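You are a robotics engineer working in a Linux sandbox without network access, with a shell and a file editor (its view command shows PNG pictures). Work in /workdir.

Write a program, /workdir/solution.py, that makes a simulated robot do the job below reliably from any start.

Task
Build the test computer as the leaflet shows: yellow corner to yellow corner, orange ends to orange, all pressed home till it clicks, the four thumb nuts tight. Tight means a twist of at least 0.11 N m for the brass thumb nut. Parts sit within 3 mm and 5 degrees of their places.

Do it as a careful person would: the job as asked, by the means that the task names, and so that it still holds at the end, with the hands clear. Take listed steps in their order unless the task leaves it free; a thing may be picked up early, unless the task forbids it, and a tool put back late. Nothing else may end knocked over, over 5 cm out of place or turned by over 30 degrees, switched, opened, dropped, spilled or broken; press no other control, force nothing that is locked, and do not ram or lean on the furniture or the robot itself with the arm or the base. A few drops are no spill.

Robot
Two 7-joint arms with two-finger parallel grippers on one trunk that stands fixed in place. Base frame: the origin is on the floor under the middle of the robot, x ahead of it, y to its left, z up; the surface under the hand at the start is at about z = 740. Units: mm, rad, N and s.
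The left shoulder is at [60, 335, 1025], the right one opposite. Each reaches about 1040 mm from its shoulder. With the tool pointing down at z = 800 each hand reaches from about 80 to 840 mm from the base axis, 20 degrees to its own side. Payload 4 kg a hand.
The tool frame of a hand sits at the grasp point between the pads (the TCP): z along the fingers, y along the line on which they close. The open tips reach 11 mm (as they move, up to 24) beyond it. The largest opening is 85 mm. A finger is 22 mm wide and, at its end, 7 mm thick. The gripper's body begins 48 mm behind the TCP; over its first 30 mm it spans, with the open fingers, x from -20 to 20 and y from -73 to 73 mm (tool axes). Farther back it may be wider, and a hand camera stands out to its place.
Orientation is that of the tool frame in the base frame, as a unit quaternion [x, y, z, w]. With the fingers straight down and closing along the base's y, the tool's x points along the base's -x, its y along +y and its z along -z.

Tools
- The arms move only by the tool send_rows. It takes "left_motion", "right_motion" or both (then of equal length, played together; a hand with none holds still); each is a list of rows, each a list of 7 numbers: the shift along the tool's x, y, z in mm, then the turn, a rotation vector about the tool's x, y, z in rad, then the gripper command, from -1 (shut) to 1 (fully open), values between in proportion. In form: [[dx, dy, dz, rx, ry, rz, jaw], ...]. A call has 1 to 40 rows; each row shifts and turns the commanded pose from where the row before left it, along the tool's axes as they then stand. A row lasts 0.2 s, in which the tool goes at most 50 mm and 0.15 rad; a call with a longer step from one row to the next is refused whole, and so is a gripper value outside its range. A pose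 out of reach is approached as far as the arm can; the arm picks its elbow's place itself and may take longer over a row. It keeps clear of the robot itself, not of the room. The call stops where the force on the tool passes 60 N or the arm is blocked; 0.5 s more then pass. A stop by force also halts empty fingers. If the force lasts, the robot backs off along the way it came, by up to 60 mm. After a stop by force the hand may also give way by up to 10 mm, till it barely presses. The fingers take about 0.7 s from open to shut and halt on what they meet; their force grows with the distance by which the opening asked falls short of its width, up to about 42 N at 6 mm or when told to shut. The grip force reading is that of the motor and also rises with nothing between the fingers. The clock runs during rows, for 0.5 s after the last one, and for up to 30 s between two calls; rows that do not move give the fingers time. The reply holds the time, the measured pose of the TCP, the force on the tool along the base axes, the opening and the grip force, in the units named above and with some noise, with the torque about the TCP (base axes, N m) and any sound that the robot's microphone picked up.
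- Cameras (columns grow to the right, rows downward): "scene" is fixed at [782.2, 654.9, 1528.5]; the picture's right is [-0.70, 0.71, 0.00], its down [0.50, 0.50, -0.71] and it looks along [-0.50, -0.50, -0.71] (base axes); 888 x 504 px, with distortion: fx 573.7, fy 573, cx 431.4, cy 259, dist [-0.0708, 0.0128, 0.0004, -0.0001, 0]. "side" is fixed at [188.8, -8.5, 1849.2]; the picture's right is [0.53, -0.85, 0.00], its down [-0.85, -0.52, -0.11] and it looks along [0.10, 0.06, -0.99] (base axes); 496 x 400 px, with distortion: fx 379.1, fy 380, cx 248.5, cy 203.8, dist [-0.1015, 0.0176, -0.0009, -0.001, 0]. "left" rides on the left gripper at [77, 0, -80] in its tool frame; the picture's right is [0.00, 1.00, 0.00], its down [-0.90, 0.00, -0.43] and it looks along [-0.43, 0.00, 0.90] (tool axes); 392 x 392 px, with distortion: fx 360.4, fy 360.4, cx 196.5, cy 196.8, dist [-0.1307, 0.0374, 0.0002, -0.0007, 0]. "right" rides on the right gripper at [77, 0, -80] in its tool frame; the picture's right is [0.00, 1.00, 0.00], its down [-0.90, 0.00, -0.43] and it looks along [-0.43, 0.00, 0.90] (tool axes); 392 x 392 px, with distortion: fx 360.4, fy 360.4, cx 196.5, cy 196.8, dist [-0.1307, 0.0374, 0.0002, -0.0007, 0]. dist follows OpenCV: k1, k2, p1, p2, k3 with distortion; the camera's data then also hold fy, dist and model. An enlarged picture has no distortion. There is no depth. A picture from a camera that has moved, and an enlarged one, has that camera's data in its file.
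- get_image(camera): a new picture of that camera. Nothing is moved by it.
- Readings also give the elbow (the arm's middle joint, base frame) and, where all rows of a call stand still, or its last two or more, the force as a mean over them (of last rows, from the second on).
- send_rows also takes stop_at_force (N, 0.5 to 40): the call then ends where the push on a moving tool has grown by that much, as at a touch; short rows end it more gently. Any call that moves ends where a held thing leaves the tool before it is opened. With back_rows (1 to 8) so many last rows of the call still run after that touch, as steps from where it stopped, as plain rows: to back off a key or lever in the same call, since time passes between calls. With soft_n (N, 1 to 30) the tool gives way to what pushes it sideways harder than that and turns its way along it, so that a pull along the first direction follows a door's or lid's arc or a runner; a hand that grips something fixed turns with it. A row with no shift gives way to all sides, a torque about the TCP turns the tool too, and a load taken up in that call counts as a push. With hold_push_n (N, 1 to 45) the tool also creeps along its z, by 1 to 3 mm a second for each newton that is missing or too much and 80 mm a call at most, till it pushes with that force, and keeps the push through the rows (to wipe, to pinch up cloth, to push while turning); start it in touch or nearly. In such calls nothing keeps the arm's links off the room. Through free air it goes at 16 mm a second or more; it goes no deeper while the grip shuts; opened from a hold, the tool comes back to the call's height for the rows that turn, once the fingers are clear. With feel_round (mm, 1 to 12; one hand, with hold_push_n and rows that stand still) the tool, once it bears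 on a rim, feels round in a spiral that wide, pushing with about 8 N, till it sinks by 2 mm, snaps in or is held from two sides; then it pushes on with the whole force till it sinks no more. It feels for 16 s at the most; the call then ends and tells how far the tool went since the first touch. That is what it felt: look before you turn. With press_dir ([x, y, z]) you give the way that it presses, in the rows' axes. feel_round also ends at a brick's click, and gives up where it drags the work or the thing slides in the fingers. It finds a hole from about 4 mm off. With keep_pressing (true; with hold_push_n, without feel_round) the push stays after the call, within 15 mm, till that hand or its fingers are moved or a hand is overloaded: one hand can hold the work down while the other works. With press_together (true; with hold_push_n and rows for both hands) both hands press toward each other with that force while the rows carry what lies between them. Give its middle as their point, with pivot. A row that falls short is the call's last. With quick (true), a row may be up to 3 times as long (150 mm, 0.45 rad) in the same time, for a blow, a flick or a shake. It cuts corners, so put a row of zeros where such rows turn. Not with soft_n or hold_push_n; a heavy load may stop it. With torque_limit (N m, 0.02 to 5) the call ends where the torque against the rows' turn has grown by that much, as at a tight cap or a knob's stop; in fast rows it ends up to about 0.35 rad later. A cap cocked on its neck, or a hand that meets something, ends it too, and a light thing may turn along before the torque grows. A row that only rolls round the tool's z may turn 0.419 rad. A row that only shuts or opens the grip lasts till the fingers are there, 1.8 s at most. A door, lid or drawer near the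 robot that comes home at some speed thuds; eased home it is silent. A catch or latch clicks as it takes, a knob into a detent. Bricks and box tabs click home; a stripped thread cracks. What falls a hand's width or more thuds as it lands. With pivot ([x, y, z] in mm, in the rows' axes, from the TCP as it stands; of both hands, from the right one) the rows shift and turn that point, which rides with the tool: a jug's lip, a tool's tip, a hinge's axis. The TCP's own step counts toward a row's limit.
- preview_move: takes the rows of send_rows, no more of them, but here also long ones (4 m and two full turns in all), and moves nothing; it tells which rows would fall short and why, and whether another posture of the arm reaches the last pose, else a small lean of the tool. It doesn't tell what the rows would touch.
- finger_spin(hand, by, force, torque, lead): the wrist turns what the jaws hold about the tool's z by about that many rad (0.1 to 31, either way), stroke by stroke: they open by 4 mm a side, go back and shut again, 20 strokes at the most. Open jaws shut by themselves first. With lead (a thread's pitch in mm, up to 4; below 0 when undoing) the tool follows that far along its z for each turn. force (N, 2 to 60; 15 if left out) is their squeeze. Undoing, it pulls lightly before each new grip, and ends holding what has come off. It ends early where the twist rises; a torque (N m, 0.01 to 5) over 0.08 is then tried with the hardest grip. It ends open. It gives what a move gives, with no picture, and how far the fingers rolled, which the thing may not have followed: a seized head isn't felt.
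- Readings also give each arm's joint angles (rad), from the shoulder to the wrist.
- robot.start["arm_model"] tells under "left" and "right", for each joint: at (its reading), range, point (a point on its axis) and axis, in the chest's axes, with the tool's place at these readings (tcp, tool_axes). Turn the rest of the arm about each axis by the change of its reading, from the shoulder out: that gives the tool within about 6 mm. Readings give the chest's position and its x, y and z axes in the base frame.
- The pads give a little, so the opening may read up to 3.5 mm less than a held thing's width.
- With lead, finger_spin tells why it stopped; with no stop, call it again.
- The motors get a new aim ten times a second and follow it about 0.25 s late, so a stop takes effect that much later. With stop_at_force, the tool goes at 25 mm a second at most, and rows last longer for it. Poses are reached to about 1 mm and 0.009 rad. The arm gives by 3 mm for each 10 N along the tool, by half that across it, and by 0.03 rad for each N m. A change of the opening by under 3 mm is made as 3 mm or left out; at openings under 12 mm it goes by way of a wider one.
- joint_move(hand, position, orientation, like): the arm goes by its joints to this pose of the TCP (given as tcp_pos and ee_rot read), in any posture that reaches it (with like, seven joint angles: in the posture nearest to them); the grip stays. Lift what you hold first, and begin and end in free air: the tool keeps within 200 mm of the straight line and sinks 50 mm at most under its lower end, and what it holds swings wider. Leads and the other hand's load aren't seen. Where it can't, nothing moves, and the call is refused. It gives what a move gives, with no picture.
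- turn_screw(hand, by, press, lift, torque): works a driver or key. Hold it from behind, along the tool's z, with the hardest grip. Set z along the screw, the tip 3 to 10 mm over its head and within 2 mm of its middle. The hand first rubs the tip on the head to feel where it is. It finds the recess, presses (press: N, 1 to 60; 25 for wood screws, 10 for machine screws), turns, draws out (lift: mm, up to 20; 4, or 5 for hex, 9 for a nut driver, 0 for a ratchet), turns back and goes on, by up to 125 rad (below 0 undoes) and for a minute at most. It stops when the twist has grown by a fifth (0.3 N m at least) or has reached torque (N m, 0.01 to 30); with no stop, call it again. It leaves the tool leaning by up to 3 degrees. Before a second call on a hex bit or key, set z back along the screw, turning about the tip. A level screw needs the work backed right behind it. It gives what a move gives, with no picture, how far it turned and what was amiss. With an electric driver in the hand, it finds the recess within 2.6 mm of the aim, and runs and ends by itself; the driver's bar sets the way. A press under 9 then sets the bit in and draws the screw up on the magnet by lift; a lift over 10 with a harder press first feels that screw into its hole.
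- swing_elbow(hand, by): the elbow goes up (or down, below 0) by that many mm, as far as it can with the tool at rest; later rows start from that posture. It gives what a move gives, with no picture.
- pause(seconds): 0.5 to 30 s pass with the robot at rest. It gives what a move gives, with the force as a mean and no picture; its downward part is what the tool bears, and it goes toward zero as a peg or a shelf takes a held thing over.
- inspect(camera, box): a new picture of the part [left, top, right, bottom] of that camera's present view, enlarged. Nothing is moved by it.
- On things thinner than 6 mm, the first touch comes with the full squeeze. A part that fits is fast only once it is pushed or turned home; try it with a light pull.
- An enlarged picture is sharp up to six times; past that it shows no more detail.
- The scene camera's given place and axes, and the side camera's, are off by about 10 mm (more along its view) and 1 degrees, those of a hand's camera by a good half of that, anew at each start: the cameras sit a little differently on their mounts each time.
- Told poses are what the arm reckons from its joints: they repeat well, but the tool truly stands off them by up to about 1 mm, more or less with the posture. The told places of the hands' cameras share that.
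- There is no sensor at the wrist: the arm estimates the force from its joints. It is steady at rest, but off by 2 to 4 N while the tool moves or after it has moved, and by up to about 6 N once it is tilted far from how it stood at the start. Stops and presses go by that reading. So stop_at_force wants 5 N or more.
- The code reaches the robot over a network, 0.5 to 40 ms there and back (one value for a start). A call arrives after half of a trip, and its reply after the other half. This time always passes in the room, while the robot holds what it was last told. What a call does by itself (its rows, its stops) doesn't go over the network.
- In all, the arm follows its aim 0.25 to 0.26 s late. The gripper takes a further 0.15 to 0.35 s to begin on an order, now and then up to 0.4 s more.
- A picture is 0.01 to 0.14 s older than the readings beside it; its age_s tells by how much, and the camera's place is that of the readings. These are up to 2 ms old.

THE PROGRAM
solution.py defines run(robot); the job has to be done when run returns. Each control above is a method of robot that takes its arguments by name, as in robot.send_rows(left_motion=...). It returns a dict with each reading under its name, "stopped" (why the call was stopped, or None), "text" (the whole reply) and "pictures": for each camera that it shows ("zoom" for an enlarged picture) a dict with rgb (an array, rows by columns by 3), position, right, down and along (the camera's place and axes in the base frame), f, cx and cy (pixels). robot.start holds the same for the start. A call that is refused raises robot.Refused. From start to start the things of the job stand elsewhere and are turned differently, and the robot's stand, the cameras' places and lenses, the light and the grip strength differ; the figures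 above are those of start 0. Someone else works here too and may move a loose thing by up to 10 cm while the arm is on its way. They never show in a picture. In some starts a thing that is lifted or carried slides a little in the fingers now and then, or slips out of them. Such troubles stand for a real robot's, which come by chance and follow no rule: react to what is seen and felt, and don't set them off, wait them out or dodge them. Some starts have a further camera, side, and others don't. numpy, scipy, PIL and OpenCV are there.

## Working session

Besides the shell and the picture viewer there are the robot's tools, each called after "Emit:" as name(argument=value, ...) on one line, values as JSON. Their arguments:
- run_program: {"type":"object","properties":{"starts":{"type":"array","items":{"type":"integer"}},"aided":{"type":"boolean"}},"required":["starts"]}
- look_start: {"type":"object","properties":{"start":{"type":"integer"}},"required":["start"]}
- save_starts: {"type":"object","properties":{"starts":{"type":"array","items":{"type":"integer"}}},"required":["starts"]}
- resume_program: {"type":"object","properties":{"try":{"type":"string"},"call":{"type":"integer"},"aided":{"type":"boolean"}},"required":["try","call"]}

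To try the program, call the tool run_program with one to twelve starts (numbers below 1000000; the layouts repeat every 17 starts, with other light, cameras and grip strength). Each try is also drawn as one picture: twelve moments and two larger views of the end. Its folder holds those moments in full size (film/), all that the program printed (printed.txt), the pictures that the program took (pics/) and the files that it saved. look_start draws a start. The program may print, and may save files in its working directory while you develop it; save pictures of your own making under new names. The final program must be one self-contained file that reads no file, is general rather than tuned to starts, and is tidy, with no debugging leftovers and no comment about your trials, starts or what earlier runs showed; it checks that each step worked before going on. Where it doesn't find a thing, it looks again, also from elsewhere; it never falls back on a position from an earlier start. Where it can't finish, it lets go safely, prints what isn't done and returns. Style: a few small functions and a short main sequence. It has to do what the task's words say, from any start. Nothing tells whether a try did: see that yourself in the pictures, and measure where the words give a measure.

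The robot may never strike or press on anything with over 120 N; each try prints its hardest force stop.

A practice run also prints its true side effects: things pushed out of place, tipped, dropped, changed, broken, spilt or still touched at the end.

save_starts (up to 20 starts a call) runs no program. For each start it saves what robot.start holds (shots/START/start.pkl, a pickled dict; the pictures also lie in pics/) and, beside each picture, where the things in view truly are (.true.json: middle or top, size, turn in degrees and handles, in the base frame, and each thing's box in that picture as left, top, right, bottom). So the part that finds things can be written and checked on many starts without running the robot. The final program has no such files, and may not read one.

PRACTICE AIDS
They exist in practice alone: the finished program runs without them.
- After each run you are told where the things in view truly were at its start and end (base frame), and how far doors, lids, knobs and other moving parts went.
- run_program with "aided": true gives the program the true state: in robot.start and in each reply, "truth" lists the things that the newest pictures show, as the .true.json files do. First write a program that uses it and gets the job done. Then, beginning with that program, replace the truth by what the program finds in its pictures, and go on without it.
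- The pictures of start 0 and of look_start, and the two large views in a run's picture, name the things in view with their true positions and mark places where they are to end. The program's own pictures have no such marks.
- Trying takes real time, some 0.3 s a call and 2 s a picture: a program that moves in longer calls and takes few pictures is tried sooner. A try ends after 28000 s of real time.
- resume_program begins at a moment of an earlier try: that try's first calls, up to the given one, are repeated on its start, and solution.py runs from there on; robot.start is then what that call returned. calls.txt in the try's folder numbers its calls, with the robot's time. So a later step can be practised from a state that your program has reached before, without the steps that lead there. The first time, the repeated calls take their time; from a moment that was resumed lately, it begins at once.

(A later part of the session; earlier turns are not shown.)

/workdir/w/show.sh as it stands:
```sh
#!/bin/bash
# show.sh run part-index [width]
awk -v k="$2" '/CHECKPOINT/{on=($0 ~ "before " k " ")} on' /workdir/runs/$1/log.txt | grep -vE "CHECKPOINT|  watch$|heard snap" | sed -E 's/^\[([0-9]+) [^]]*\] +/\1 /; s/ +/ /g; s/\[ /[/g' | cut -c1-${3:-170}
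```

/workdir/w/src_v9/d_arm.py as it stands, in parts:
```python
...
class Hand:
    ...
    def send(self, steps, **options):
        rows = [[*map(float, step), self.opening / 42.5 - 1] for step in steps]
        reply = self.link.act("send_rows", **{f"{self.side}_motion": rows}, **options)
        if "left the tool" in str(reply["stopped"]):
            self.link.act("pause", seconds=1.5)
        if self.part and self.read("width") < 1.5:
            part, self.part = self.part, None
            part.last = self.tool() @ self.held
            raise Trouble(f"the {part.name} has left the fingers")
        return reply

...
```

```bash
cd /workdir; w/show.sh 032_start1017 15 190; echo =====; w/show.sh 032_start1023 15 190; echo ====; w/show.sh 032_start1010 15 190;  w/show.sh 032_start1016 15 190
```

```text
1075 plan video card [148.9 -274. -27.4] tilt 0 ready slant 10 right cost 5.7 w 17 open 31/31 slant at goal 10
1078 refit grasp CARD moved [-0.4 -0.3 0. ] [-0.5 -0.1 0.2] score 0.67
1084 grasped video card width 17.8 of 17.1
1090 refit check_hold CARD moved [0.7 -0. -0. ] [-0.6 1.7 0.6] score 0.59
1091 refit aim BOARD moved [-0.2 0.7 0. ] [-0. 0. 0.1] score 0.56
1101 insert feel:[-0.1 0.5 7.1] 19:[0.4 0.5 6.6] F4 30:[1. 0.6 6. ] F4
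1112 insert feel:[0.3 0.7 6.3] 19:[0.9 2.3 3.9] F4 30:[4.2 2.4 2.7] F4
1114 spots False
1118 refit check_hold CARD moved [-0.1 0. -0. ] [-0.1 0.3 -0. ] score 0.54
1127 side check 3 views 0.63 [-2.7 -0.1 -3.7] [1.7 -5.7 -0.2]
1131 refit check_hold CARD moved [0.5 -0. -0. ] [-0.5 0.2 0.1] score 0.6
1132 refit aim BOARD moved [-0.2 0.7 0. ] [0. 0. 0.1] score 0.54
1142 insert feel:[-0.2 0.1 7.1] 19:[1.1 -0.3 5.3] F3 30:[1.2 0.2 4. ] F4
1144 spots False
1148 refit check_hold CARD moved [0.1 -0. -0. ] [-0.2 0.4 0.2] score 0.63
1161 side check 3 views 0.66 [0.2 0.1 -0.9] [-0.4 0.1 0.2]
1165 refit check_hold CARD moved [0.1 -0. -0. ] [-0. 0.2 -0. ] score 0.61
1166 refit aim BOARD moved [-0.1 0.6 0. ] [-0. 0. 0.1] score 0.52
1176 insert feel:[-0. 0.1 8.9] 19:[0.8 0. 6.2] F4 30:[0.9 0.1 5. ] F4
1179 comes_free False 10.1
1179 spots True
1179 release video card [74.3 -13.8 8. ] tilt 0 F [-7. -8.2 8.2] w 17.8
1182 placed, clicks 0
1188 confirm video card [-0.2 2.6 0.4 1.2 -1.4 -0.5] 0.48
1188 TROUBLE check_seat the video card is not in its place
1198 recognise video card None 0 [77. -54.] 3 views 0.41 L 1 [77.7 -13.9 9.1] tilt 4 mid [481.6 -22.1 826.1]
1198 plan video card [77.7 -13.9 9.1] tilt 4 ready slant 9 left cost 6.6 w 17 open 31/31 slant at goal 10
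1203 refit grasp CARD moved [-0.3 -0.1 0. ] [-0.5 0.4 -0.4] score 0.62
1209 grasped video card width 17.8 of 17.1
1215 refit check_hold CARD moved [-0.3 -0. 0. ] [0.7 0.3 -0.4] score 0.58
1216 refit aim BOARD moved [-0. 1. -0.] [0. 0. 0.] score 0.61
1226 insert feel:[-0.4 -0.3 1.7] 19:[-0.1 -0.4 1.5] F4 30:[1.3 -0.6 0.7] F4
1226 spots True
1226 release video card [75.2 -15.5 2.6] tilt 1 F [2.5 2.4 3.5] w 17.8
1229 placed, clicks 0
1236 confirm video card LOST 0.35
1236 TROUBLE check_seat the video card is not in its place
1247 recognise video card None 0 [78. -56.] 3 views 0.4 L 1 [75. -10.4 9. ] tilt 3 mid [480.9 -19.9 824.7]
1247 plan video card [75. -10.4 9. ] tilt 3 ready slant 13 right cost 7.2 w 17 open 31/31 slant at goal 10
1254 refit grasp CARD moved [-1.2 -0.2 -0. ] [0.5 1.4 -0.6] score 0.53
1262 TROUBLE grasp the fingers missed the video card
1274 recognise video card None 0 [80. -54.] 3 views 0.52 L 1 [63. -15.5 6. ] tilt 15 mid [476.6 -23.2 820.5]
1274 plan video card [63. -15.5 6. ] tilt 15 ready slant 19 left cost 7.9 w 17 open 31/31 slant at goal 10
1280 refit grasp CARD moved [0.2 0.5 0. ] [-0. -1.1 -0.1] score 0.61
1286 grasped video card width 17.5 of 17.1
1292 refit check_hold CARD moved [0.4 0.1 -0. ] [0.4 0.8 -0.2] score 0.61
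1293 refit aim BOARD moved [0.1 0.5 -0. ] [0. 0. 0.] score 0.62
1303 insert feel:[0.1 -0.1 8.1] 19:[0.2 -0.5 5.7] F4 30:[0.5 -0.2 1.3] F4*
1303 spots True
1303 release video card [74.2 -15.1 3.2] tilt 1 F [1.1 1.9 3.6] w 17.5
1306 placed, clicks 1
=====
1102 plan video card [148.7 -274.5 -27.4] tilt 0 ready slant 0 right cost 6.2 w 17 open 31/31 slant at goal 0
1105 refit grasp CARD moved [-0.6 -0.4 0. ] [0.5 -0.3 0. ] score 0.69
1111 grasped video card width 17.9 of 17.1
1117 refit check_hold CARD moved [-0.2 0.1 -0. ] [0.4 -1.5 -0.2] score 0.68
1118 refit aim BOARD moved [-0.5 0.3 0. ] [0. -0. -0.] score 0.5
1128 insert feel:[0.8 -0.4 10.2] 19:[0.9 -0.3 7.5] F3 30:[1. -0.5 6.8] F4
1131 comes_free False 8.4
1131 spots True
1131 release video card [73.4 -14.2 9.5] tilt 0 F [-4. -5.5 7. ] w 17.6
1134 placed, clicks 0
1142 confirm video card [-3.3 -2.7 -0.1 -0.4 0.1 2.5] 0.42
1142 TROUBLE check_seat the video card is not in its place
1155 recognise video card None 0 [76. -58.] 3 views 0.38 L 1 [73.2 -12.4 9.3] tilt 3 mid [480.5 78.6 824.6]
1155 plan video card [73.2 -12.4 9.3] tilt 3 ready slant 3 left cost 7.2 w 17 open 31/31 slant at goal 0
1160 refit grasp CARD moved [-0.2 0.1 -0. ] [0.2 0.1 0. ] score 0.64
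1166 grasped video card width 17.6 of 17.1
1172 refit check_hold CARD moved [-0.7 -0. -0. ] [-0.1 -0.8 -0.1] score 0.65
1173 refit aim BOARD moved [0.1 -0.1 0. ] [-0. -0. -0.1] score 0.64
1183 insert feel:[-0.1 -0.1 10.3] 19:[0.4 -0.3 7.7] F3 30:[0.5 -0.6 2.8] F2*
1183 spots True
1183 release video card [73.6 -14.4 4.9] tilt 0 F [-3.3 -3.4 2.1] w 17.9
1186 placed, clicks 1
====
1088 plan video card [148.9 -273.2 -27.2] tilt 0 ready slant 0 right cost 5.8 w 17 open 31/31 slant at goal 0
1092 refit grasp CARD moved [-0.5 -0.4 0. ] [-0.3 -0.5 -0. ] score 0.64
1098 grasped video card width 17.5 of 17.1
1104 refit check_hold CARD moved [0.5 -0.1 0. ] [-0.1 0.1 0.1] score 0.58
1105 refit aim BOARD moved [-0.2 -0. -0. ] [-0. 0. -0.] score 0.55
1115 insert feel:[-0.1 0.4 7. ] 19:[-0. 0.3 5.3] F4 30:[0.3 0.2 0.3] F3*
1115 spots True
1115 release video card [73.3 -14.4 2.3] tilt 0 F [0.7 1.2 3.2] w 17.5
1118 placed, clicks 1
1022 plan video card [148.5 -274.2 -27.4] tilt 0 ready slant 10 right cost 5.7 w 17 open 31/31 slant at goal 10
1025 refit grasp CARD moved [-0.3 0.3 0. ] [-0.8 -0.1 0.3] score 0.72
1029 grasped video card width 18.0 of 17.1
1035 refit check_hold CARD moved [0.3 -0. -0. ] [-0.3 2. 0.1] score 0.63
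1036 refit aim BOARD moved [-0.3 -0. -0. ] [0. 0. 0.] score 0.38
1046 insert feel:[-0.3 0.4 8.8] 19:[0.6 1.6 7.6] F2 30:[1.8 3.7 4.6] F4
1048 spots False
1052 refit check_hold CARD moved [-0.3 -0. -0. ] [-0. -0.1 -0. ] score 0.56
1060 side check 3 views 0.63 [-2.5 -0.1 -3.4] [1.6 -5.3 -0.1]
1064 refit check_hold CARD moved [1.1 -0.1 -0. ] [-0.6 0.8 0.2] score 0.62
1065 refit aim BOARD moved [-0.3 1.4 0. ] [-0. 0. 0.1] score 0.6
1075 insert feel:[0.9 0.3 7.4] 19:[0.8 0.8 5.5] F2 30:[1.5 0.7 1. ] F3*
1075 spots True
1075 release video card [73.7 -12.6 3. ] tilt 0 F [-0.5 -3.7 3.1] w 18.0
1078 placed, clicks 1
```

```bash
cd /workdir; for d in runs/02[3-9]* runs/03*; do if grep -q "before 15 " $d/log.txt 2>/dev/null; then echo "== ${d#runs/}"; w/show.sh ${d#runs/} 15 150 | grep -E "plan|check_hold|insert|TROUBLE|placed" | head -9 | sed -E 's/refit //; s/video card//; s/CARD moved//' | cut -d' ' -f2- ; fi; done | head -150
```

```text
== 025_start27
plan  [149.8 -274.3 -27.4] tilt 2 ready slant 2 right cost 2.9 w 17 open 31/31 slant at goal 0
check_hold  [0.6 0.3 -0. ] [-0.3 0.7 0.2] score 0.51
placed, clicked True
== 026_start29
plan  [148.7 -274.1 -27. ] tilt 0 ready slant 0 right cost 3.1 w 17 open 31/31 slant at goal 0
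check_hold  [0. 0.1 -0. ] [0.6 -0.1 -0.1] score 0.61
TROUBLE place the  stays 6.4 mm off its seat
check_hold  [0. 0.1 -0. ] [-0.2 -0.2 -0.1] score 0.62
check_hold  [-0.2 0. -0. ] [0. 0. 0.] score 0.62
TROUBLE place the  stays 7.5 mm off its seat
plan  [149.4 -273.3 -26.8] tilt 0 ready slant 0 right cost 3.0 w 17 open 31/31 slant at goal 0
check_hold  [0.3 -0. -0. ] [-0.1 0.5 0.1] score 0.58
TROUBLE place the  stays 6.7 mm off its seat
== 026_start32
plan  [148.2 -274.5 -27.4] tilt 0 ready slant 0 right cost 2.9 w 17 open 31/31 slant at goal 0
check_hold  [0. -0. -0.] [0.1 1.7 -0.1] score 0.64
TROUBLE place the  stays 6.9 mm off its seat
check_hold  [-0.2 0. -0. ] [-0.2 0.4 0. ] score 0.64
survey check_hold got 1 of 2
check_hold  [0. -0. -0.] [-0.1 0.6 0. ] score 0.65
TROUBLE place the  stays 7.8 mm off its seat
plan  [147.8 -274.3 -26.7] tilt 0 ready slant 10 right cost 3.2 w 17 open 31/31 slant at goal 10
check_hold  [0.4 -0.1 -0. ] [-0.7 -0. 0.1] score 0.6
== 026_start35
plan  [160.8 -275. -6.2] tilt 99 ready slant 14 right cost 3.2 w 66 open 80/78 slant at goal 46 left cost 6.3 w 17 open 31/31 slant at 
TROUBLE send the  has left the fingers
plan  [165.1 -278.3 -7. ] tilt 99 ready slant 14 right cost 3.6 w 66 open 80/78 slant at goal 46 left cost 6.3 w 17 open 31/31 slant at
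check_hold  [-0.3 0.1 -0. ] [0.2 -4.9 -0.1] score 0.79
check_hold  [0.1 -0.1 -0. ] [-0.1 0.2 -0.1] score 0.6
TROUBLE place the  stays 7.5 mm off its seat
check_hold  [3. -0. -0.] [0.4 1.5 -0.2] score 0.43
TROUBLE travel the other arm is in the way
TROUBLE travel the other arm is in the way
== 027_start37
plan  [147.7 -274.2 -27. ] tilt 1 ready slant 1 right cost 3.0 w 17 open 31/31 slant at goal 0
check_hold  [0.4 -0. -0. ] [0.2 0.4 0.4] score 0.53
TROUBLE press the  did not click
plan  [72.5 -15.2 6.7] tilt 8 ready slant 8 left cost 2.3 w 17 open 31/31 slant at goal 0
check_hold  [0.5 -0. -0. ] [-0.6 0. -0.1] score 0.46
TROUBLE press the  did not click
plan  [74.7 -57.1 92.2] tilt 177 ready slant 10 right cost 4.5 w 17 open 31/29 slant at goal 79 left cost 5.7 w 17 open 31/31 slant at 
check_hold  [-0.2 -0. 0. ] [-0. 0.9 -0.3] score 0.41
survey check_hold got 1 of 2
== 028_start102
plan  [149.8 -274.4 -27. ] tilt 1 ready slant 1 right cost 3.8 w 17 open 31/31 slant at goal 0
check_hold  [0.6 -0.1 -0. ] [-0.6 0.6 0.5] score 0.55
insert True feel:[0.5 0.1 6.8] 19:[0.8 0.2 5.5] F14 30:[1. 0.9 0.6] F24* 5:[0.9 0.9 0.6] F3
placed, clicks 1
== 028_start103
plan  [160.4 -276. -6. ] tilt 99 ready slant 14 right cost 3.2 w 66 open 80/78 slant at goal 46 left cost 6.4 w 17 open 31/31 slant at 
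check_hold  [-1.6 -0.1 -0. ] [0.1 -1.4 -0.1] score 0.78
check_hold  [-1. -0.1 -0. ] [-0.1 1. 0.2] score 0.66
insert True feel:[0. -0.4 8.5] 19:[0.9 -0. 7.5] F17 30:[1.4 -0.5 1.5] F22* 5:[1.2 -0.5 1.5] F4
placed, clicks 1
== 028_start104
plan  [148.7 -274.4 -27.3] tilt 0 ready slant 0 right cost 3.4 w 17 open 31/31 slant at goal 0
check_hold  [-0.5 -0. -0. ] [-0.5 1.5 0.2] score 0.55
insert True feel:[0.8 0.4 7.9] 19:[0.9 0.1 6.7] F16 30:[1.2 0.2 1.3] F20* 5:[0.9 0.2 1.3] F2
placed, clicks 1
== 028_start106
plan  [242.1 -326.6 -33.6] tilt 85 ready slant 6 right cost 2.7 w 50 open 64/62 slant at goal 45 left cost 5.3 w 17 open 31/31 slant at 
TROUBLE grasp the fingers missed the 
plan  [242.2 -326.2 -33.7] tilt 85 ready slant 17 right cost 3.5 w 50 open 64/62 slant at goal 46 left cost 4.9 w 17 open 31/31 slant at
TROUBLE grasp the fingers missed the 
plan  [241.4 -325.7 -34.6] tilt 82 ready slant 23 right cost 3.4 w 50 open 64/62 slant at goal 37 left cost 7.2 w 17 open 31/31 slant at
TROUBLE grasp the fingers missed the 
plan  [241.2 -325.3 -34.1] tilt 84 ready slant 37 right cost 4.1 w 50 open 64/62 slant at goal 52 left cost 4.9 w 17 open 31/31 slant a
TROUBLE grasp the fingers missed the 
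plan  [241.1 -325.4 -33.9] tilt 85 ready slant 6 right cost 4.1 w 50 open 64/62 slant at goal 67 left cost 4.9 w 17 open 31/31 slant at
== 028_start108
plan  [148. -274.1 -27.3] tilt 0 ready slant 0 right cost 2.9 w 17 open 31/31 slant at goal 0
check_hold  [0.3 -0. -0. ] [-0. 0.4 0.3] score 0.49
insert True feel:[0.5 0.5 7.2] 19:[0.5 0.1 6.5] F16 30:[0.7 1. 0.8] F24* 5:[0.5 1. 0.8] F3
placed, clicks 1
== 028_start112
plan  [149.3 -273.8 -26.9] tilt 1 ready slant 1 right cost 3.1 w 17 open 31/31 slant at goal 0
check_hold  [0.1 -0.1 -0. ] [0.1 0.2 0.3] score 0.5
insert False feel:[0.3 0.1 7.7] 19:[1.2 -1.2 5.7] F14 30:[1.3 -1.2 5.4] F29 5:[1.2 -1.1 5.5] F4
insert False feel:[-0.1 -0. 6.3] 19:[0.2 -0.9 5.2] F17 30:[0.2 -0.8 5.1] F29 5:[0.1 -0.8 5.2] F3
insert False feel:[0.6 0.2 7.1] 19:[0.8 0.2 5.7] F16 30:[1.1 0.2 5.4] F27 5:[1. 0.2 5.4] F4
insert False feel:[-1.1 0.9 10. ] 19:[1.5 1.7 6.5] F12 30:[1.9 2.7 3.2] F23 5:[1.8 2.7 3.2] F4
insert False feel:[0.3 0.4 4. ] 19:[1.1 -0. 3.1] F17 30:[1.2 -0. 3. ] F28 5:[1.1 -0. 3.1] F4
insert False feel:[0.3 -0.5 3.8] 19:[1. -0.2 3.4] F18 30:[1.2 -0.1 3.2] F28 5:[1.1 -0.1 3.2] F3
insert False feel:[2. -0. 4.1] 19:[2.4 -0.1 4. ] F4 30:[3. -0.5 3.5] F16 5:[2.4 -0.2 3.8] F-9
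== 028_start114
plan  [148.1 -274.4 -27.2] tilt 0 ready slant 0 right cost 3.0 w 17 open 31/31 slant at goal 0
check_hold  [-0.1 -0. -0. ] [0.5 0.1 0.1] score 0.49
insert True feel:[0.4 -0.4 7.4] 19:[0.8 -1.2 6.1] F14 30:[1. -0.8 1.4] F23* 5:[0.8 -0.7 1.4] F4
placed, clicks 1
== 028_start118
plan  [149.1 -274.4 -27.4] tilt 1 ready slant 1 right cost 3.0 w 17 open 31/31 slant at goal 0
check_hold  [0.4 0.1 -0. ] [0.6 -0.7 -0.3] score 0.64
insert False feel:[-0.1 0.1 11.9] 19:[0.1 -0. 11.9] F16 5:[-0.2 0.1 11.9] F3
insert False feel:[-0.6 0.2 11.9] 19:[-0.2 0.2 11.6] F18 5:[-0.4 0.3 11.6] F3
insert False feel:[0.5 1.3 11.9] 19:[1.1 0.8 11.5] F17 5:[0.8 1.1 11.6] F4
insert False feel:[1.7 -0.3 11.8] 19:[2.3 -0.8 11.6] F16 5:[1.9 -0.6 11.7] F5
insert False feel:[0.8 -1.4 11.7] 19:[1.4 -1.5 11.6] F17 5:[1. -1.3 11.7] F2
insert False feel:[-0.5 1.3 11.9] 19:[-0.2 1.1 11.8] F18 5:[-0.4 1.2 11.9] F2
insert False feel:[1.6 1. 12.2] 19:[2.2 0.6 11.7] F16 5:[1.9 0.8 11.8] F4
== 029_start122
plan  [148.2 -274.8 -27.5] tilt 0 ready slant 0 right cost 3.7 w 17 open 31/31 slant at goal 0
check_hold  [0.1 0.1 -0. ] [0.6 0.2 -0.5] score 0.49
insert feel:[0.7 0.1 7.2] 19:[1. -0.4 6.4] F16 30:[1.1 -0.4 6. ] F27 5:[1.1 -0.4 6. ] F5
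insert feel:[-0.7 0.4 7. ] 19:[-0.4 -0.2 6.7] F16 30:[-0.3 -0.3 6.3] F29 5:[-0.4 -0.2 6.5] F4
insert feel:[0.6 1.4 7.1] 19:[1.1 1.2 6.3] F16 30:[1.3 1.1 5.9] F28 5:[1.2 1.1 5.9] F4
insert feel:[0.8 0.1 9.5] 19:[1.2 1. 9. ] F17 5:[0.9 0.8 9.2] F3
insert feel:[0.6 -0.7 7.8] 19:[1.2 -1.7 6.7] F15 30:[1.3 -1.9 6.2] F27 5:[1.1 -1.8 6.4] F4
check_hold  [-0.1 0. -0. ] [-0.3 -0.7 0.4] score 0.52
TROUBLE travel the other arm is in the way
== 029_start124
plan  [148.7 -274.3 -27.3] tilt 0 ready slant 0 right cost 2.9 w 17 open 31/31 slant at goal 0
check_hold  [-0.1 -0. -0. ] [-0.2 1.3 0.3] score 0.56
insert feel:[0.4 0.2 8.3] 19:[1.1 0.3 6.3] F14 30:[1.4 0.7 1.5] F23* 5:[1.3 0.7 1.5] F3
placed, clicks 1
== 029_start127
plan  [148.5 -274.2 -27.4] tilt 0 ready slant 0 right cost 3.2 w 17 open 31/31 slant at goal 0
check_hold  [0.2 0. -0. ] [0.7 0.2 0.3] score 0.52
insert feel:[-0.1 -0.2 8.3] 19:[0.9 -0.8 6.4] F15 30:[0.8 -0.3 0.8] F20* 5:[0.8 -0.3 0.7] F3
placed, clicks 1
== 029_start128
plan  [148.3 -273.8 -27.2] tilt 0 ready slant 0 right cost 2.9 w 17 open 31/31 slant at goal 0
check_hold  [0.4 0. -0. ] [0.7 0.3 0.3] score 0.53
insert feel:[0.3 0.4 7.4] 19:[0.7 -0.7 6.1] F15 30:[0.8 -0.2 0.7] F22* 5:[0.5 -0.2 0.6] F3
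placed, clicks 1
== 029_start130
plan  [149.8 -274.7 -27.4] tilt 1 ready slant 1 right cost 3.6 w 17 open 31/31 slant at goal 0
check_hold  [0.1 -0.1 -0. ] [-0.2 0.4 0. ] score 0.51
insert feel:[0.6 0.2 7.8] 19:[1.1 -0.7 7. ] F16 30:[1.4 -0.8 6.5] F28 5:[1.1 -0.5 7. ] F4
insert feel:[-0.3 -0.4 7.1] 19:[0.1 -0.8 6.6] F16 30:[0. -0.8 6.3] F28 5:[-0.1 -0.7 6.6] F5
insert feel:[0.5 1. 7.1] 19:[0.6 1. 6.8] F17 30:[0.9 1. 6.6] F27 5:[0.8 1. 6.7] F4
insert feel:[0.1 -0.9 9.8] 19:[2.1 -0.3 6.7] F14 30:[2.8 -0.2 4.2] F26 5:[2.2 0.2 4.5] F5
check_hold  [0.3 -0. -0. ] [-0.1 1.1 0.3] score 0.53
TROUBLE travel the other arm is in the way
survey check_hold got 1 of 2
== 032_start1010
plan  [148.9 -273.2 -27.2] tilt 0 ready slant 0 right cost 5.8 w 17 open 31/31 slant at goal 0
check_hold  [0.5 -0.1 0. ] [-0.1 0.1 0.1] score 0.58
insert feel:[-0.1 0.4 7. ] 19:[-0. 0.3 5.3] F4 30:[0.3 0.2 0.3] F3*
placed, clicks 1
== 032_start1016
plan  [148.5 -274.2 -27.4] tilt 0 ready slant 10 right cost 5.7 w 17 open 31/31 slant at goal 10
check_hold  [0.3 -0. -0. ] [-0.3 2. 0.1] score 0.63
insert feel:[-0.3 0.4 8.8] 19:[0.6 1.6 7.6] F2 30:[1.8 3.7 4.6] F4
check_hold  [-0.3 -0. -0. ] [-0. -0.1 -0. ] score 0.56
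check_hold  [1.1 -0.1 -0. ] [-0.6 0.8 0.2] score 0.62
insert feel:[0.9 0.3 7.4] 19:[0.8 0.8 5.5] F2 30:[1.5 0.7 1. ] F3*
placed, clicks 1
== 032_start1017
plan  [148.9 -274. -27.4] tilt 0 ready slant 10 right cost 5.7 w 17 open 31/31 slant at goal 10
```

```bash
cd /workdir; f() { grep -E "^\[($2) " runs/$1/raw.txt | sed -E "s/ q \[.*of: \[[^]]*\]//; s/'press_dir': \[[^]]*\]//; s/send_rows//" | cut -c1-250; echo; }; f 032_start1017 "109[3-9]|110[0-9]|111[0-4]"; f 032_start1023 "112[2-9]|113[01]|117[6-9]|118[0-3]"; f 032_start1010 "110[9]|111[0-5]"
```

```text
[1093 1882.3]  r 2  [479.2, 2.2, 882.6] F [0.3, -1.5, -1.0] M [0.21, -0.04, 0.17] w 17.8 26.4
[1094 1883.2]  r 2  [479.6, 2.1, 882.5] F [1.0, -0.5, -2.1] M [0.06, 0.04, 0.14] w 17.8 25.3
[1095 1884.1]  r 2  [478.0, 1.9, 881.9] F [0.6, -1.2, -2.7] M [0.21, 0.11, 0.11] w 17.8 25.5
[1096 1887.2]  r 21 {'stop_at_force': 7} [478.8, 2.7, 872.1] F [1.2, 0.5, -1.8] M [-0.11, 0.06, 0.21] w 17.8 25.8 stopped in row 13 (right hand): the force on the tool changed by as much as was asked; the commanded pose now lies on the row's line, as
[1097 1888.3]  r 3 {'hold_push_n': 19, } [479.2, 2.7, 871.6] F [-2.8, -3.2, 15.8] M [-0.39, 0.32, 0.08] w 17.5 26.1
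[1098 1889.4]  r 3 {'hold_push_n': 5, } [479.3, 2.7, 871.6] F [-0.2, -0.6, 3.5] M [-0.24, 0.14, 0.11] w 17.5 26.3
[1099 1890.4]  r 2  [479.3, 2.6, 871.7] F [-0.2, -0.5, 3.5] M [-0.26, 0.15, 0.11] w 17.5 26.1
[1100 1891.5]  r 3 {'hold_push_n': 30, } [479.7, 2.6, 871.2] F [-5.1, -6.4, 26.0] M [-0.29, 0.3, -0.07] w 17.8 25.7
[1101 1892.6]  r 3 {'hold_push_n': 5, } [479.9, 2.8, 871.0] F [0.1, -1.5, 3.6] M [-0.11, -0.03, 0.01] w 17.8 25.3
[1102 1894.4]  r 6  [480.1, 2.8, 874.1] F [2.1, 0.8, -1.7] M [-0.16, 0.24, 0.23] w 17.8 25.5
[1103 1895.3]  r 2  [478.5, 2.7, 877.5] F [0.7, 1.0, -2.9] M [-0.18, 0.14, 0.1] w 17.8 26.0
[1104 1896.2]  r 2  [480.4, 1.7, 877.4] F [0.6, -0.7, -2.8] M [0.02, 0.19, 0.0] w 17.8 25.9
[1105 1897.2]  r 2  [479.4, 2.3, 878.0] F [1.0, -1.0, -3.1] M [0.17, 0.23, 0.01] w 17.8 25.7
[1106 1898.1]  r 2  [481.0, 2.8, 877.1] F [0.5, -1.5, -1.6] M [0.16, 0.09, 0.04] w 17.8 26.1
[1107 1900.7]  r 17 {'stop_at_force': 7} [480.6, 2.9, 871.3] F [-0.2, -0.7, -2.6] M [0.13, -0.01, 0.06] w 17.5 26.1 stopped in row 11 (right hand): the force on the tool changed by as much as was asked; the commanded pose now lies on the row's line, 
[1108 1901.9]  r 3 {'hold_push_n': 19, } [481.6, 5.6, 868.9] F [-1.0, 2.0, 13.3] M [-0.2, 0.11, 0.05] w 17.8 26.2
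[1109 1903.0]  r 3 {'hold_push_n': 5, } [481.2, 4.5, 868.9] F [0.4, 1.7, 3.9] M [-0.04, -0.01, 0.11] w 17.8 25.4
[1110 1903.9]  r 2  [481.4, 4.5, 868.8] F [0.2, -0.1, 3.9] M [-0.02, 0.03, 0.11] w 17.8 25.8
[1111 1905.0]  r 3 {'hold_push_n': 30, } [485.3, 4.7, 867.3] F [-0.7, -2.5, 22.4] M [-0.42, 0.22, -0.05] w 18.5 25.8
[1112 1906.2]  r 3 {'hold_push_n': 5, } [484.5, 4.6, 867.7] F [2.9, 1.5, 4.3] M [-0.15, -0.23, -0.02] w 18.5 25.4
[1113 1907.9]  r 6  [482.4, 3.8, 869.2] F [0.7, -0.7, -3.2] M [-0.11, -0.41, -0.06] w 17.8 25.8
[1114 1909.0]  r 3  [479.2, 2.7, 877.6] F [-1.3, -1.2, -2.2] M [0.18, -0.1, -0.05] w 17.8 25.8

[1122 1927.9]  r 2  [479.9, 107.7, 863.8] F [0.6, -2.0, -1.4] M [0.21, -0.03, -0.03] w 17.6 27.5
[1123 1930.6]  r 21 {'stop_at_force': 7} [479.9, 106.6, 857.6] F [-0.2, -2.1, -1.4] M [0.1, -0.15, 0.05] w 17.6 28.0 stopped in row 11 (right hand): the force on the tool changed by as much as was asked; the commanded pose now lies on the row's line,
[1124 1931.7]  r 3 {'hold_push_n': 19, } [480.1, 106.6, 854.9] F [-1.8, -6.1, 14.3] M [-0.31, 0.23, 0.1] w 17.6 28.1
[1125 1932.8]  r 3 {'hold_push_n': 5, } [480.0, 106.7, 854.9] F [0.3, -3.4, 3.3] M [-0.11, 0.04, 0.03] w 17.6 27.6
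[1126 1933.7]  r 2  [480.0, 106.7, 854.9] F [0.3, -3.4, 3.3] M [-0.12, 0.06, 0.03] w 17.6 27.9
[1127 1934.9]  r 3 {'hold_push_n': 30, } [480.3, 106.5, 854.2] F [-5.5, -8.5, 24.8] M [-0.38, 0.22, -0.05] w 17.6 26.8
[1128 1936.0]  r 3 {'hold_push_n': 5, } [480.1, 106.5, 854.2] F [-1.0, -3.3, 3.5] M [-0.09, -0.1, -0.01] w 17.6 27.7
[1129 1937.7]  r 6  [479.9, 106.4, 854.3] F [-0.1, -0.5, -10.5] M [0.04, -0.22, 0.07] w 17.6 27.4
[1130 1938.6]  r 2  [480.0, 106.4, 854.6] F [-0.9, -0.9, -10.3] M [0.03, -0.17, 0.08] w 17.6 27.9
[1131 1939.7]  r 3 {'hold_push_n': 5, } [480.2, 106.5, 854.7] F [-4.0, -5.5, 7.0] M [-0.18, 0.09, 0.05] w 17.6 27.7
[1176 2011.9]  l 2  [479.3, 106.8, 864.6] F [-3.2, -0.4, -1.1] M [-0.09, -0.67, -0.21] w 17.6 27.9
[1177 2012.8]  l 2  [480.3, 107.6, 865.1] F [-1.2, -1.0, -3.2] M [-0.1, -0.43, -0.27] w 17.6 28.1
[1178 2015.3]  l 21 {'stop_at_force': 7} [479.5, 107.0, 858.2] F [-2.5, -1.3, -3.1] M [-0.06, -0.54, -0.23] w 17.6 27.6 stopped in row 10 (left hand): the force on the tool changed by as much as was asked; the commanded pose now lies on the row's lin
[1179 2016.4]  l 3 {'hold_push_n': 19, } [480.3, 106.9, 855.5] F [-6.6, 0.4, 15.8] M [-0.03, 0.06, -0.33] w 17.6 28.4
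[1180 2017.5]  l 3 {'hold_push_n': 5, } [480.0, 106.8, 855.6] F [-4.1, -0.7, 2.7] M [-0.17, -0.2, -0.28] w 17.6 27.5
[1181 2018.4]  l 2  [480.0, 106.9, 855.6] F [-4.0, -0.7, 2.6] M [-0.19, -0.2, -0.3] w 17.6 27.9
[1182 2019.5]  l 3 {'hold_push_n': 30, } [480.2, 106.5, 850.7] F [-7.2, -0.9, 19.2] M [0.15, 0.13, -0.29] w 17.9 28.2 heard: snap
[1183 2020.7]  l 3 {'hold_push_n': 5, } [480.1, 106.5, 850.7] F [-3.3, -3.4, 2.1] M [0.0, -0.12, -0.25] w 17.9 27.9

[1109 1984.5]  r 2  [477.6, 4.6, 867.1] F [-1.2, 0.8, -0.8] M [-0.07, -0.19, -0.04] w 17.5 29.4
[1110 1987.8]  r 21 {'stop_at_force': 7} [477.7, 5.2, 857.0] F [-1.7, 0.9, 0.6] M [0.0, -0.09, -0.09] w 17.5 29.2 stopped in row 14 (right hand): the force on the tool changed by as much as was asked; the commanded pose now lies on the row's line, as
[1111 1988.9]  r 3 {'hold_push_n': 19, } [478.0, 5.2, 855.3] F [-3.7, -1.1, 14.6] M [-0.06, 0.28, -0.06] w 17.5 29.9
[1112 1990.0]  r 3 {'hold_push_n': 5, } [477.8, 5.1, 855.3] F [-1.3, 1.0, 3.5] M [0.1, 0.06, -0.06] w 17.5 29.8
[1113 1991.0]  r 2  [477.8, 5.1, 855.3] F [-1.3, 1.1, 3.1] M [0.09, 0.06, -0.07] w 17.5 29.4
[1114 1992.1]  r 3 {'hold_push_n': 30, } [478.4, 5.0, 850.3] F [-3.1, -2.4, 19.2] M [-0.11, 0.24, -0.07] w 17.5 29.8 heard: snap
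[1115 1993.2]  r 3 {'hold_push_n': 5, } [478.1, 5.0, 850.3] F [0.7, 1.2, 3.2] M [0.07, -0.06, -0.04] w 17.5 30.0
```

```bash
cd /workdir; cat w/t35.py
```

```text
import re,glob,sys,numpy as np,collections
SP=1.35*np.array([(0,0),(1,0),(0,-1),(-1,0),(0,1),(1,-1),(-1,-1),(-1,1),(1,1)])
R=collections.defaultdict(list)
for f in sorted(g for p in sys.argv[1].split(',') for g in glob.glob('/workdir/runs/%s_start*/log.txt'%p)):
    n=0;side='';tot=0
    for l in open(f):
        if 'CHECKPOINT' in l: part=' '.join(l.split('before ')[1].split(' call')[0].split()[:2]); tot=0
        if 'refit aim' in l or 'check_hold' in l: n=0
        if '  plan' in l and 'DRAG' not in l: m=re.findall(r'(left|right) cost \S+ w (\d+) open \S+ slant at goal (\d+)',l)[-1]; side=m[0][0]+m[2]+'w'+m[1]; tot=0
        if ' insert ' in l:
            if '*' in l:
                v=np.array([float(x) for x in re.findall(r'\[([^]]*)\]',l)[-1].split()])
                R[part].append((side,tot,*(SP[n%9]+v[:2]),f.split('start')[1][:3]))
            n+=1;tot+=1
for k,v in R.items():
    a=np.array([x[2:4] for x in v]); print(k,'n',len(v),'first',sum(x[1]==0 for x in v),'mean',a.mean(0).round(2),'sd',a.std(0).round(2), *(['%s#%d(%.1f,%.1f)'%x[:4] for x in v] if any(s in k for s in sys.argv[2:]) else []))
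```

```bash
cd /workdir; grep CHECKPOINT runs/032_start1023/log.txt | tail -4; grep CHECKPOINT runs/032_start1017/log.txt | tail -3; w/show.sh 032_start1017 7 190;  echo; w/show.sh 032_start1016 7 190; python3 w/t35.py 032 | cut -c1-200
```

```text
[1018 1769 c134] CHECKPOINT before 13 tower cooler call 1018 MB 255
[1058 1827 c135] CHECKPOINT before 14 cooler fan call 1058 MB 255
[1095 1895 c136] CHECKPOINT before 15 video card call 1095 MB 255
[1187 2026 c153] CHECKPOINT before 16 thumb nut call 1187 MB 255
[1033 1796 c138] CHECKPOINT before 14 cooler fan call 1033 MB 270
[1069 1855 c139] CHECKPOINT before 15 video card call 1069 MB 270
[1307 2224 c190] CHECKPOINT before 16 thumb nut call 1307 MB 270
545 plan wireless module [-160.3 -169.8 -23.1] tilt 90 DETOUR slant 40 right cost 20.2 w 33 open 47/47 slant at goal 50
548 refit grasp WIRELESS moved [0.1 0.3 0.4] [0.2 0.1 0.4] score 0.55
554 grasped wireless module width 33.2 of 33.4
560 feel set_down 7 False short by [0.3 -0.2 1.1] F [-1.2 -2. 1.5]
560 release wireless module [-28. 271.7 -12.7] tilt 90 F [-1.2 -2. 1.5] w 33.2
579 recognise wireless module None 0 [-36. 264.] 3 views 0.61 L 1 [-28.3 271.8 -13.1] tilt 90 mid [358.2 276.6 765.5]
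579 plan wireless module [-28.3 271.8 -13.1] tilt 90 ready slant 50 left cost 19.6 w 8 open 22/22 slant at goal 40
582 refit grasp WIRELESS moved [-0.1 0.3 0.6] [1.4 -0.3 -0.9] score 0.48
588 grasped wireless module width 9.1 of 8.3
594 refit check_hold WIRELESS moved [-0.5 0. 0. ] [-0.7 -0.5 0.2] score 0.72
595 refit aim BOARD moved [-0.2 1. -0. ] [0. 0. 0.] score 0.53
605 insert feel:[0.1 0.4 5. ] 19:[0.2 1. 4. ] F6 23:[0.2 1.9 1.3] F5
607 spots False
611 refit check_hold WIRELESS moved [-0.5 0.1 -0. ] [-0.1 0.6 -0.1] score 0.55
619 side check 3 views 0.62 [2.1 -0. -0.7] [0.2 7.4 0.2]
624 refit check_hold WIRELESS moved [-0.7 0.1 0. ] [-0.4 -0.3 -0. ] score 0.67
625 refit aim BOARD moved [-0.2 0.9 -0. ] [0. 0. 0.1] score 0.54
633 insert feel:[-0.1 -0.8 5.1] 19:[-0.2 -0.4 4.7] F4 23:[0.3 0. 3.8] F6
644 insert feel:[-0.9 -0.6 5.4] 19:[-1. 0. 3.8] F5 23:[-0.9 0.3 2.8] F5
646 spots False
650 refit check_hold WIRELESS moved [-0.2 0. -0. ] [-0. 0.3 0.3] score 0.7
658 side check 3 views 0.6 [1.2 0. -0.7] [-0. 4. 0.3]
662 refit check_hold WIRELESS moved [-0. 0. 0.] [-0.3 -0.4 -0.1] score 0.58
663 refit aim BOARD moved [0. 0.6 -0. ] [0. 0. 0.1] score 0.53
672 insert feel:[-0.4 -0.3 4.9] 19:[-0.1 -0.2 3.9] F5 23:[-0.4 1. 1. ] F4
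674 spots False
675 TROUBLE place the wireless module does not go into its place
675 put_away wireless module
678 feel set_down 7 False short by [-0.6 0.2 -0.2] F [1.1 1.3 -1.9]
678 release wireless module [39.3 260.1 -28.8] tilt 0 F [1.1 1.3 -1.9] w 8.8
695 recognise wireless module None 0 [39. 260.] 3 views 0.69 L 1 [36.7 258.2 -23.9] tilt 90 mid [418. 275.5 754.6]
695 plan wireless module [36.7 258.2 -23.9] tilt 90 DETOUR slant 50 right cost 13.7 w 33 open 47/47 slant at goal 40
700 refit grasp WIRELESS moved [0. 0.3 -0. ] [0.2 0.3 -0.1] score 0.64
706 grasped wireless module width 33.2 of 33.4
713 feel set_down 7 False short by [0.5 0.1 1.9] F [-1.7 0.3 0.4]
713 release wireless module [28.7 248.4 -12. ] tilt 90 F [-1.7 0.3 0.4] w 33.2
729 recognise wireless module None 0 [37. 256.] 3 views 0.58 L 1 [29.2 247.2 -13.1] tilt 90 mid [439. 275.8 765.3]
729 plan wireless module [29.2 247.2 -13.1] tilt 90 ready slant 50 left cost 12.4 w 8 open 22/22 slant at goal 40
733 refit grasp WIRELESS moved [-0.3 0.2 0. ] [1.3 0.3 0.3] score 0.53
739 grasped wireless module width 9.1 of 8.3
747 refit check_hold WIRELESS moved [-0.4 -0. 0. ] [0.5 -0.6 -0.4] score 0.42
748 refit aim BOARD moved [0.3 0.1 -0.1] [0. -0. 0.] score 0.58
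755 insert feel:[-0.4 -0.2 5. ] 19:[-0.4 -0.3 -0.4] F5*
755 spots True
755 release wireless module [40.6 -63.2 0.1] tilt 1 F [-1.1 3.1 4.6] w 8.8
758 placed, clicks 1

535 plan wireless module [-158.9 -433.5 -22.7] tilt 105 DETOUR slant 17 right cost 8.3 w 30 open 44/44 slant at goal 30
539 refit grasp WIRELESS moved [-0.4 -0.4 -0. ] [-0.2 -0.2 0.9] score 0.6
545 grasped wireless module width 30.4 of 29.7
552 feel set_down 7 False short by [-0.2 0.4 2.3] F [-3.6 -4.9 1.5]
552 release wireless module [95.8 244.3 -21.4] tilt 93 F [-3.6 -4.9 1.5] w 30.4
571 recognise wireless module None 0 [99. 255.] 3 views 0.65 L 1 [99. 241.5 -23.4] tilt 91 mid [496.3 275.5 754.6]
571 plan wireless module [99. 241.5 -23.4] tilt 91 DETOUR slant 40 left cost 16.0 w 33 open 47/38 slant at goal 50
574 refit grasp WIRELESS moved [-0.3 -0.3 0.7] [0.7 0.1 0.2] score 0.61
580 grasped wireless module width 33.1 of 33.4
586 feel set_down 7 False short by [0.6 -0.1 1.1] F [-1.2 -1.6 1.4]
586 release wireless module [28.8 151.8 -12.7] tilt 90 F [-1.2 -1.6 1.4] w 33.1
604 recognise wireless module None 0 [37. 144.] 3 views 0.55 L 1 [28.6 152.1 -12.9] tilt 89 mid [437.3 157.4 765.5]
604 plan wireless module [28.6 152.1 -12.9] tilt 89 ready slant 39 left cost 24.2 w 8 open 17/22 slant at goal 50
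607 refit grasp WIRELESS moved [-0.4 -0.1 0.4] [-1.2 0.9 -0.6] score 0.57
613 grasped wireless module width 9.2 of 8.3
620 refit check_hold WIRELESS moved [-0.4 -0.1 0. ] [0.1 -2.1 0.3] score 0.39
621 refit aim BOARD moved [-0.3 1.2 -0. ] [0. 0. 0.1] score 0.58
621 TROUBLE place the wireless module has slid too far in the fingers
621 put_away wireless module
625 feel set_down 7 False short by [-0.2 -0.4 1.7] F [-1.9 -1.2 2.2]
625 release wireless module [28.4 151.9 -12. ] tilt 90 F [-1.9 -1.2 2.2] w 8.8
643 recognise wireless module None 0 [36. 144.] 3 views 0.53 L 1 [28.7 151. -12.4] tilt 90 mid [437.5 156.2 765.9]
643 plan wireless module [28.7 151. -12.4] tilt 90 ready slant 40 left cost 24.8 w 8 open 17/22 slant at goal 50
648 refit grasp WIRELESS moved [-0.2 0.1 0.5] [-1.5 1.1 -0.7] score 0.59
654 grasped wireless module width 8.8 of 8.3
662 refit check_hold WIRELESS moved [-0. -0. -0.] [0.6 -0.7 0.4] score 0.48
663 refit aim BOARD moved [-0.3 1.3 -0. ] [0. -0. 0.] score 0.55
673 insert feel:[0.4 -0.6 6.2] 19:[0.4 -0.5 5.5] F4 23:[0.4 -0.4 5.5] F5
684 insert feel:[-0.9 -0.9 6. ] 19:[-0.5 -0.7 5.2] F6 23:[-0.6 -0.7 5.2] F6
692 insert feel:[0.2 0.1 6.6] 19:[0. 0.1 6. ] F5
698 insert feel:[-0. -0.7 6.5] 19:[-0. -0.3 6.4] F5
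704 insert feel:[0.3 -0.1 6.1] 19:[0.2 -0.7 0.6] F5*
704 spots True
704 release wireless module [39.9 -60.9 1.1] tilt 0 F [0.6 -1.3 4.8] w 8.8
707 placed, clicks 1
6 chipset n 5 first 5 mean [-0.04  0.94] sd [0.17 0.8 ]
7 wireless n 8 first 5 mean [0.22 0.24] sd [0.37 0.39]
8 security n 8 first 5 mean [ 0.21 -0.17] sd [0.29 0.38]
9 beeper n 7 first 6 mean [0.36 0.07] sd [0.58 0.6 ]
10 boot n 7 first 4 mean [0.39 0.23] sd [0.66 0.22]
11 memory n 5 first 4 mean [0.22 0.31] sd [0.17 1.34]
12 memory n 4 first 2 mean [0.36 2.39] sd [0.17 0.58]
13 tower n 4 first 4 mean [ 0.08 -0.12] sd [0.11 0.08]
14 cooler n 4 first 4 mean [ 0.05 -0.15] sd [0.17 0.5 ]
15 video n 4 first 3 mean [0.7  0.02] sd [0.47 0.48]
5 socket n 2 first 2 mean [-0.25 -0.15] sd [0.25 0.25]
```

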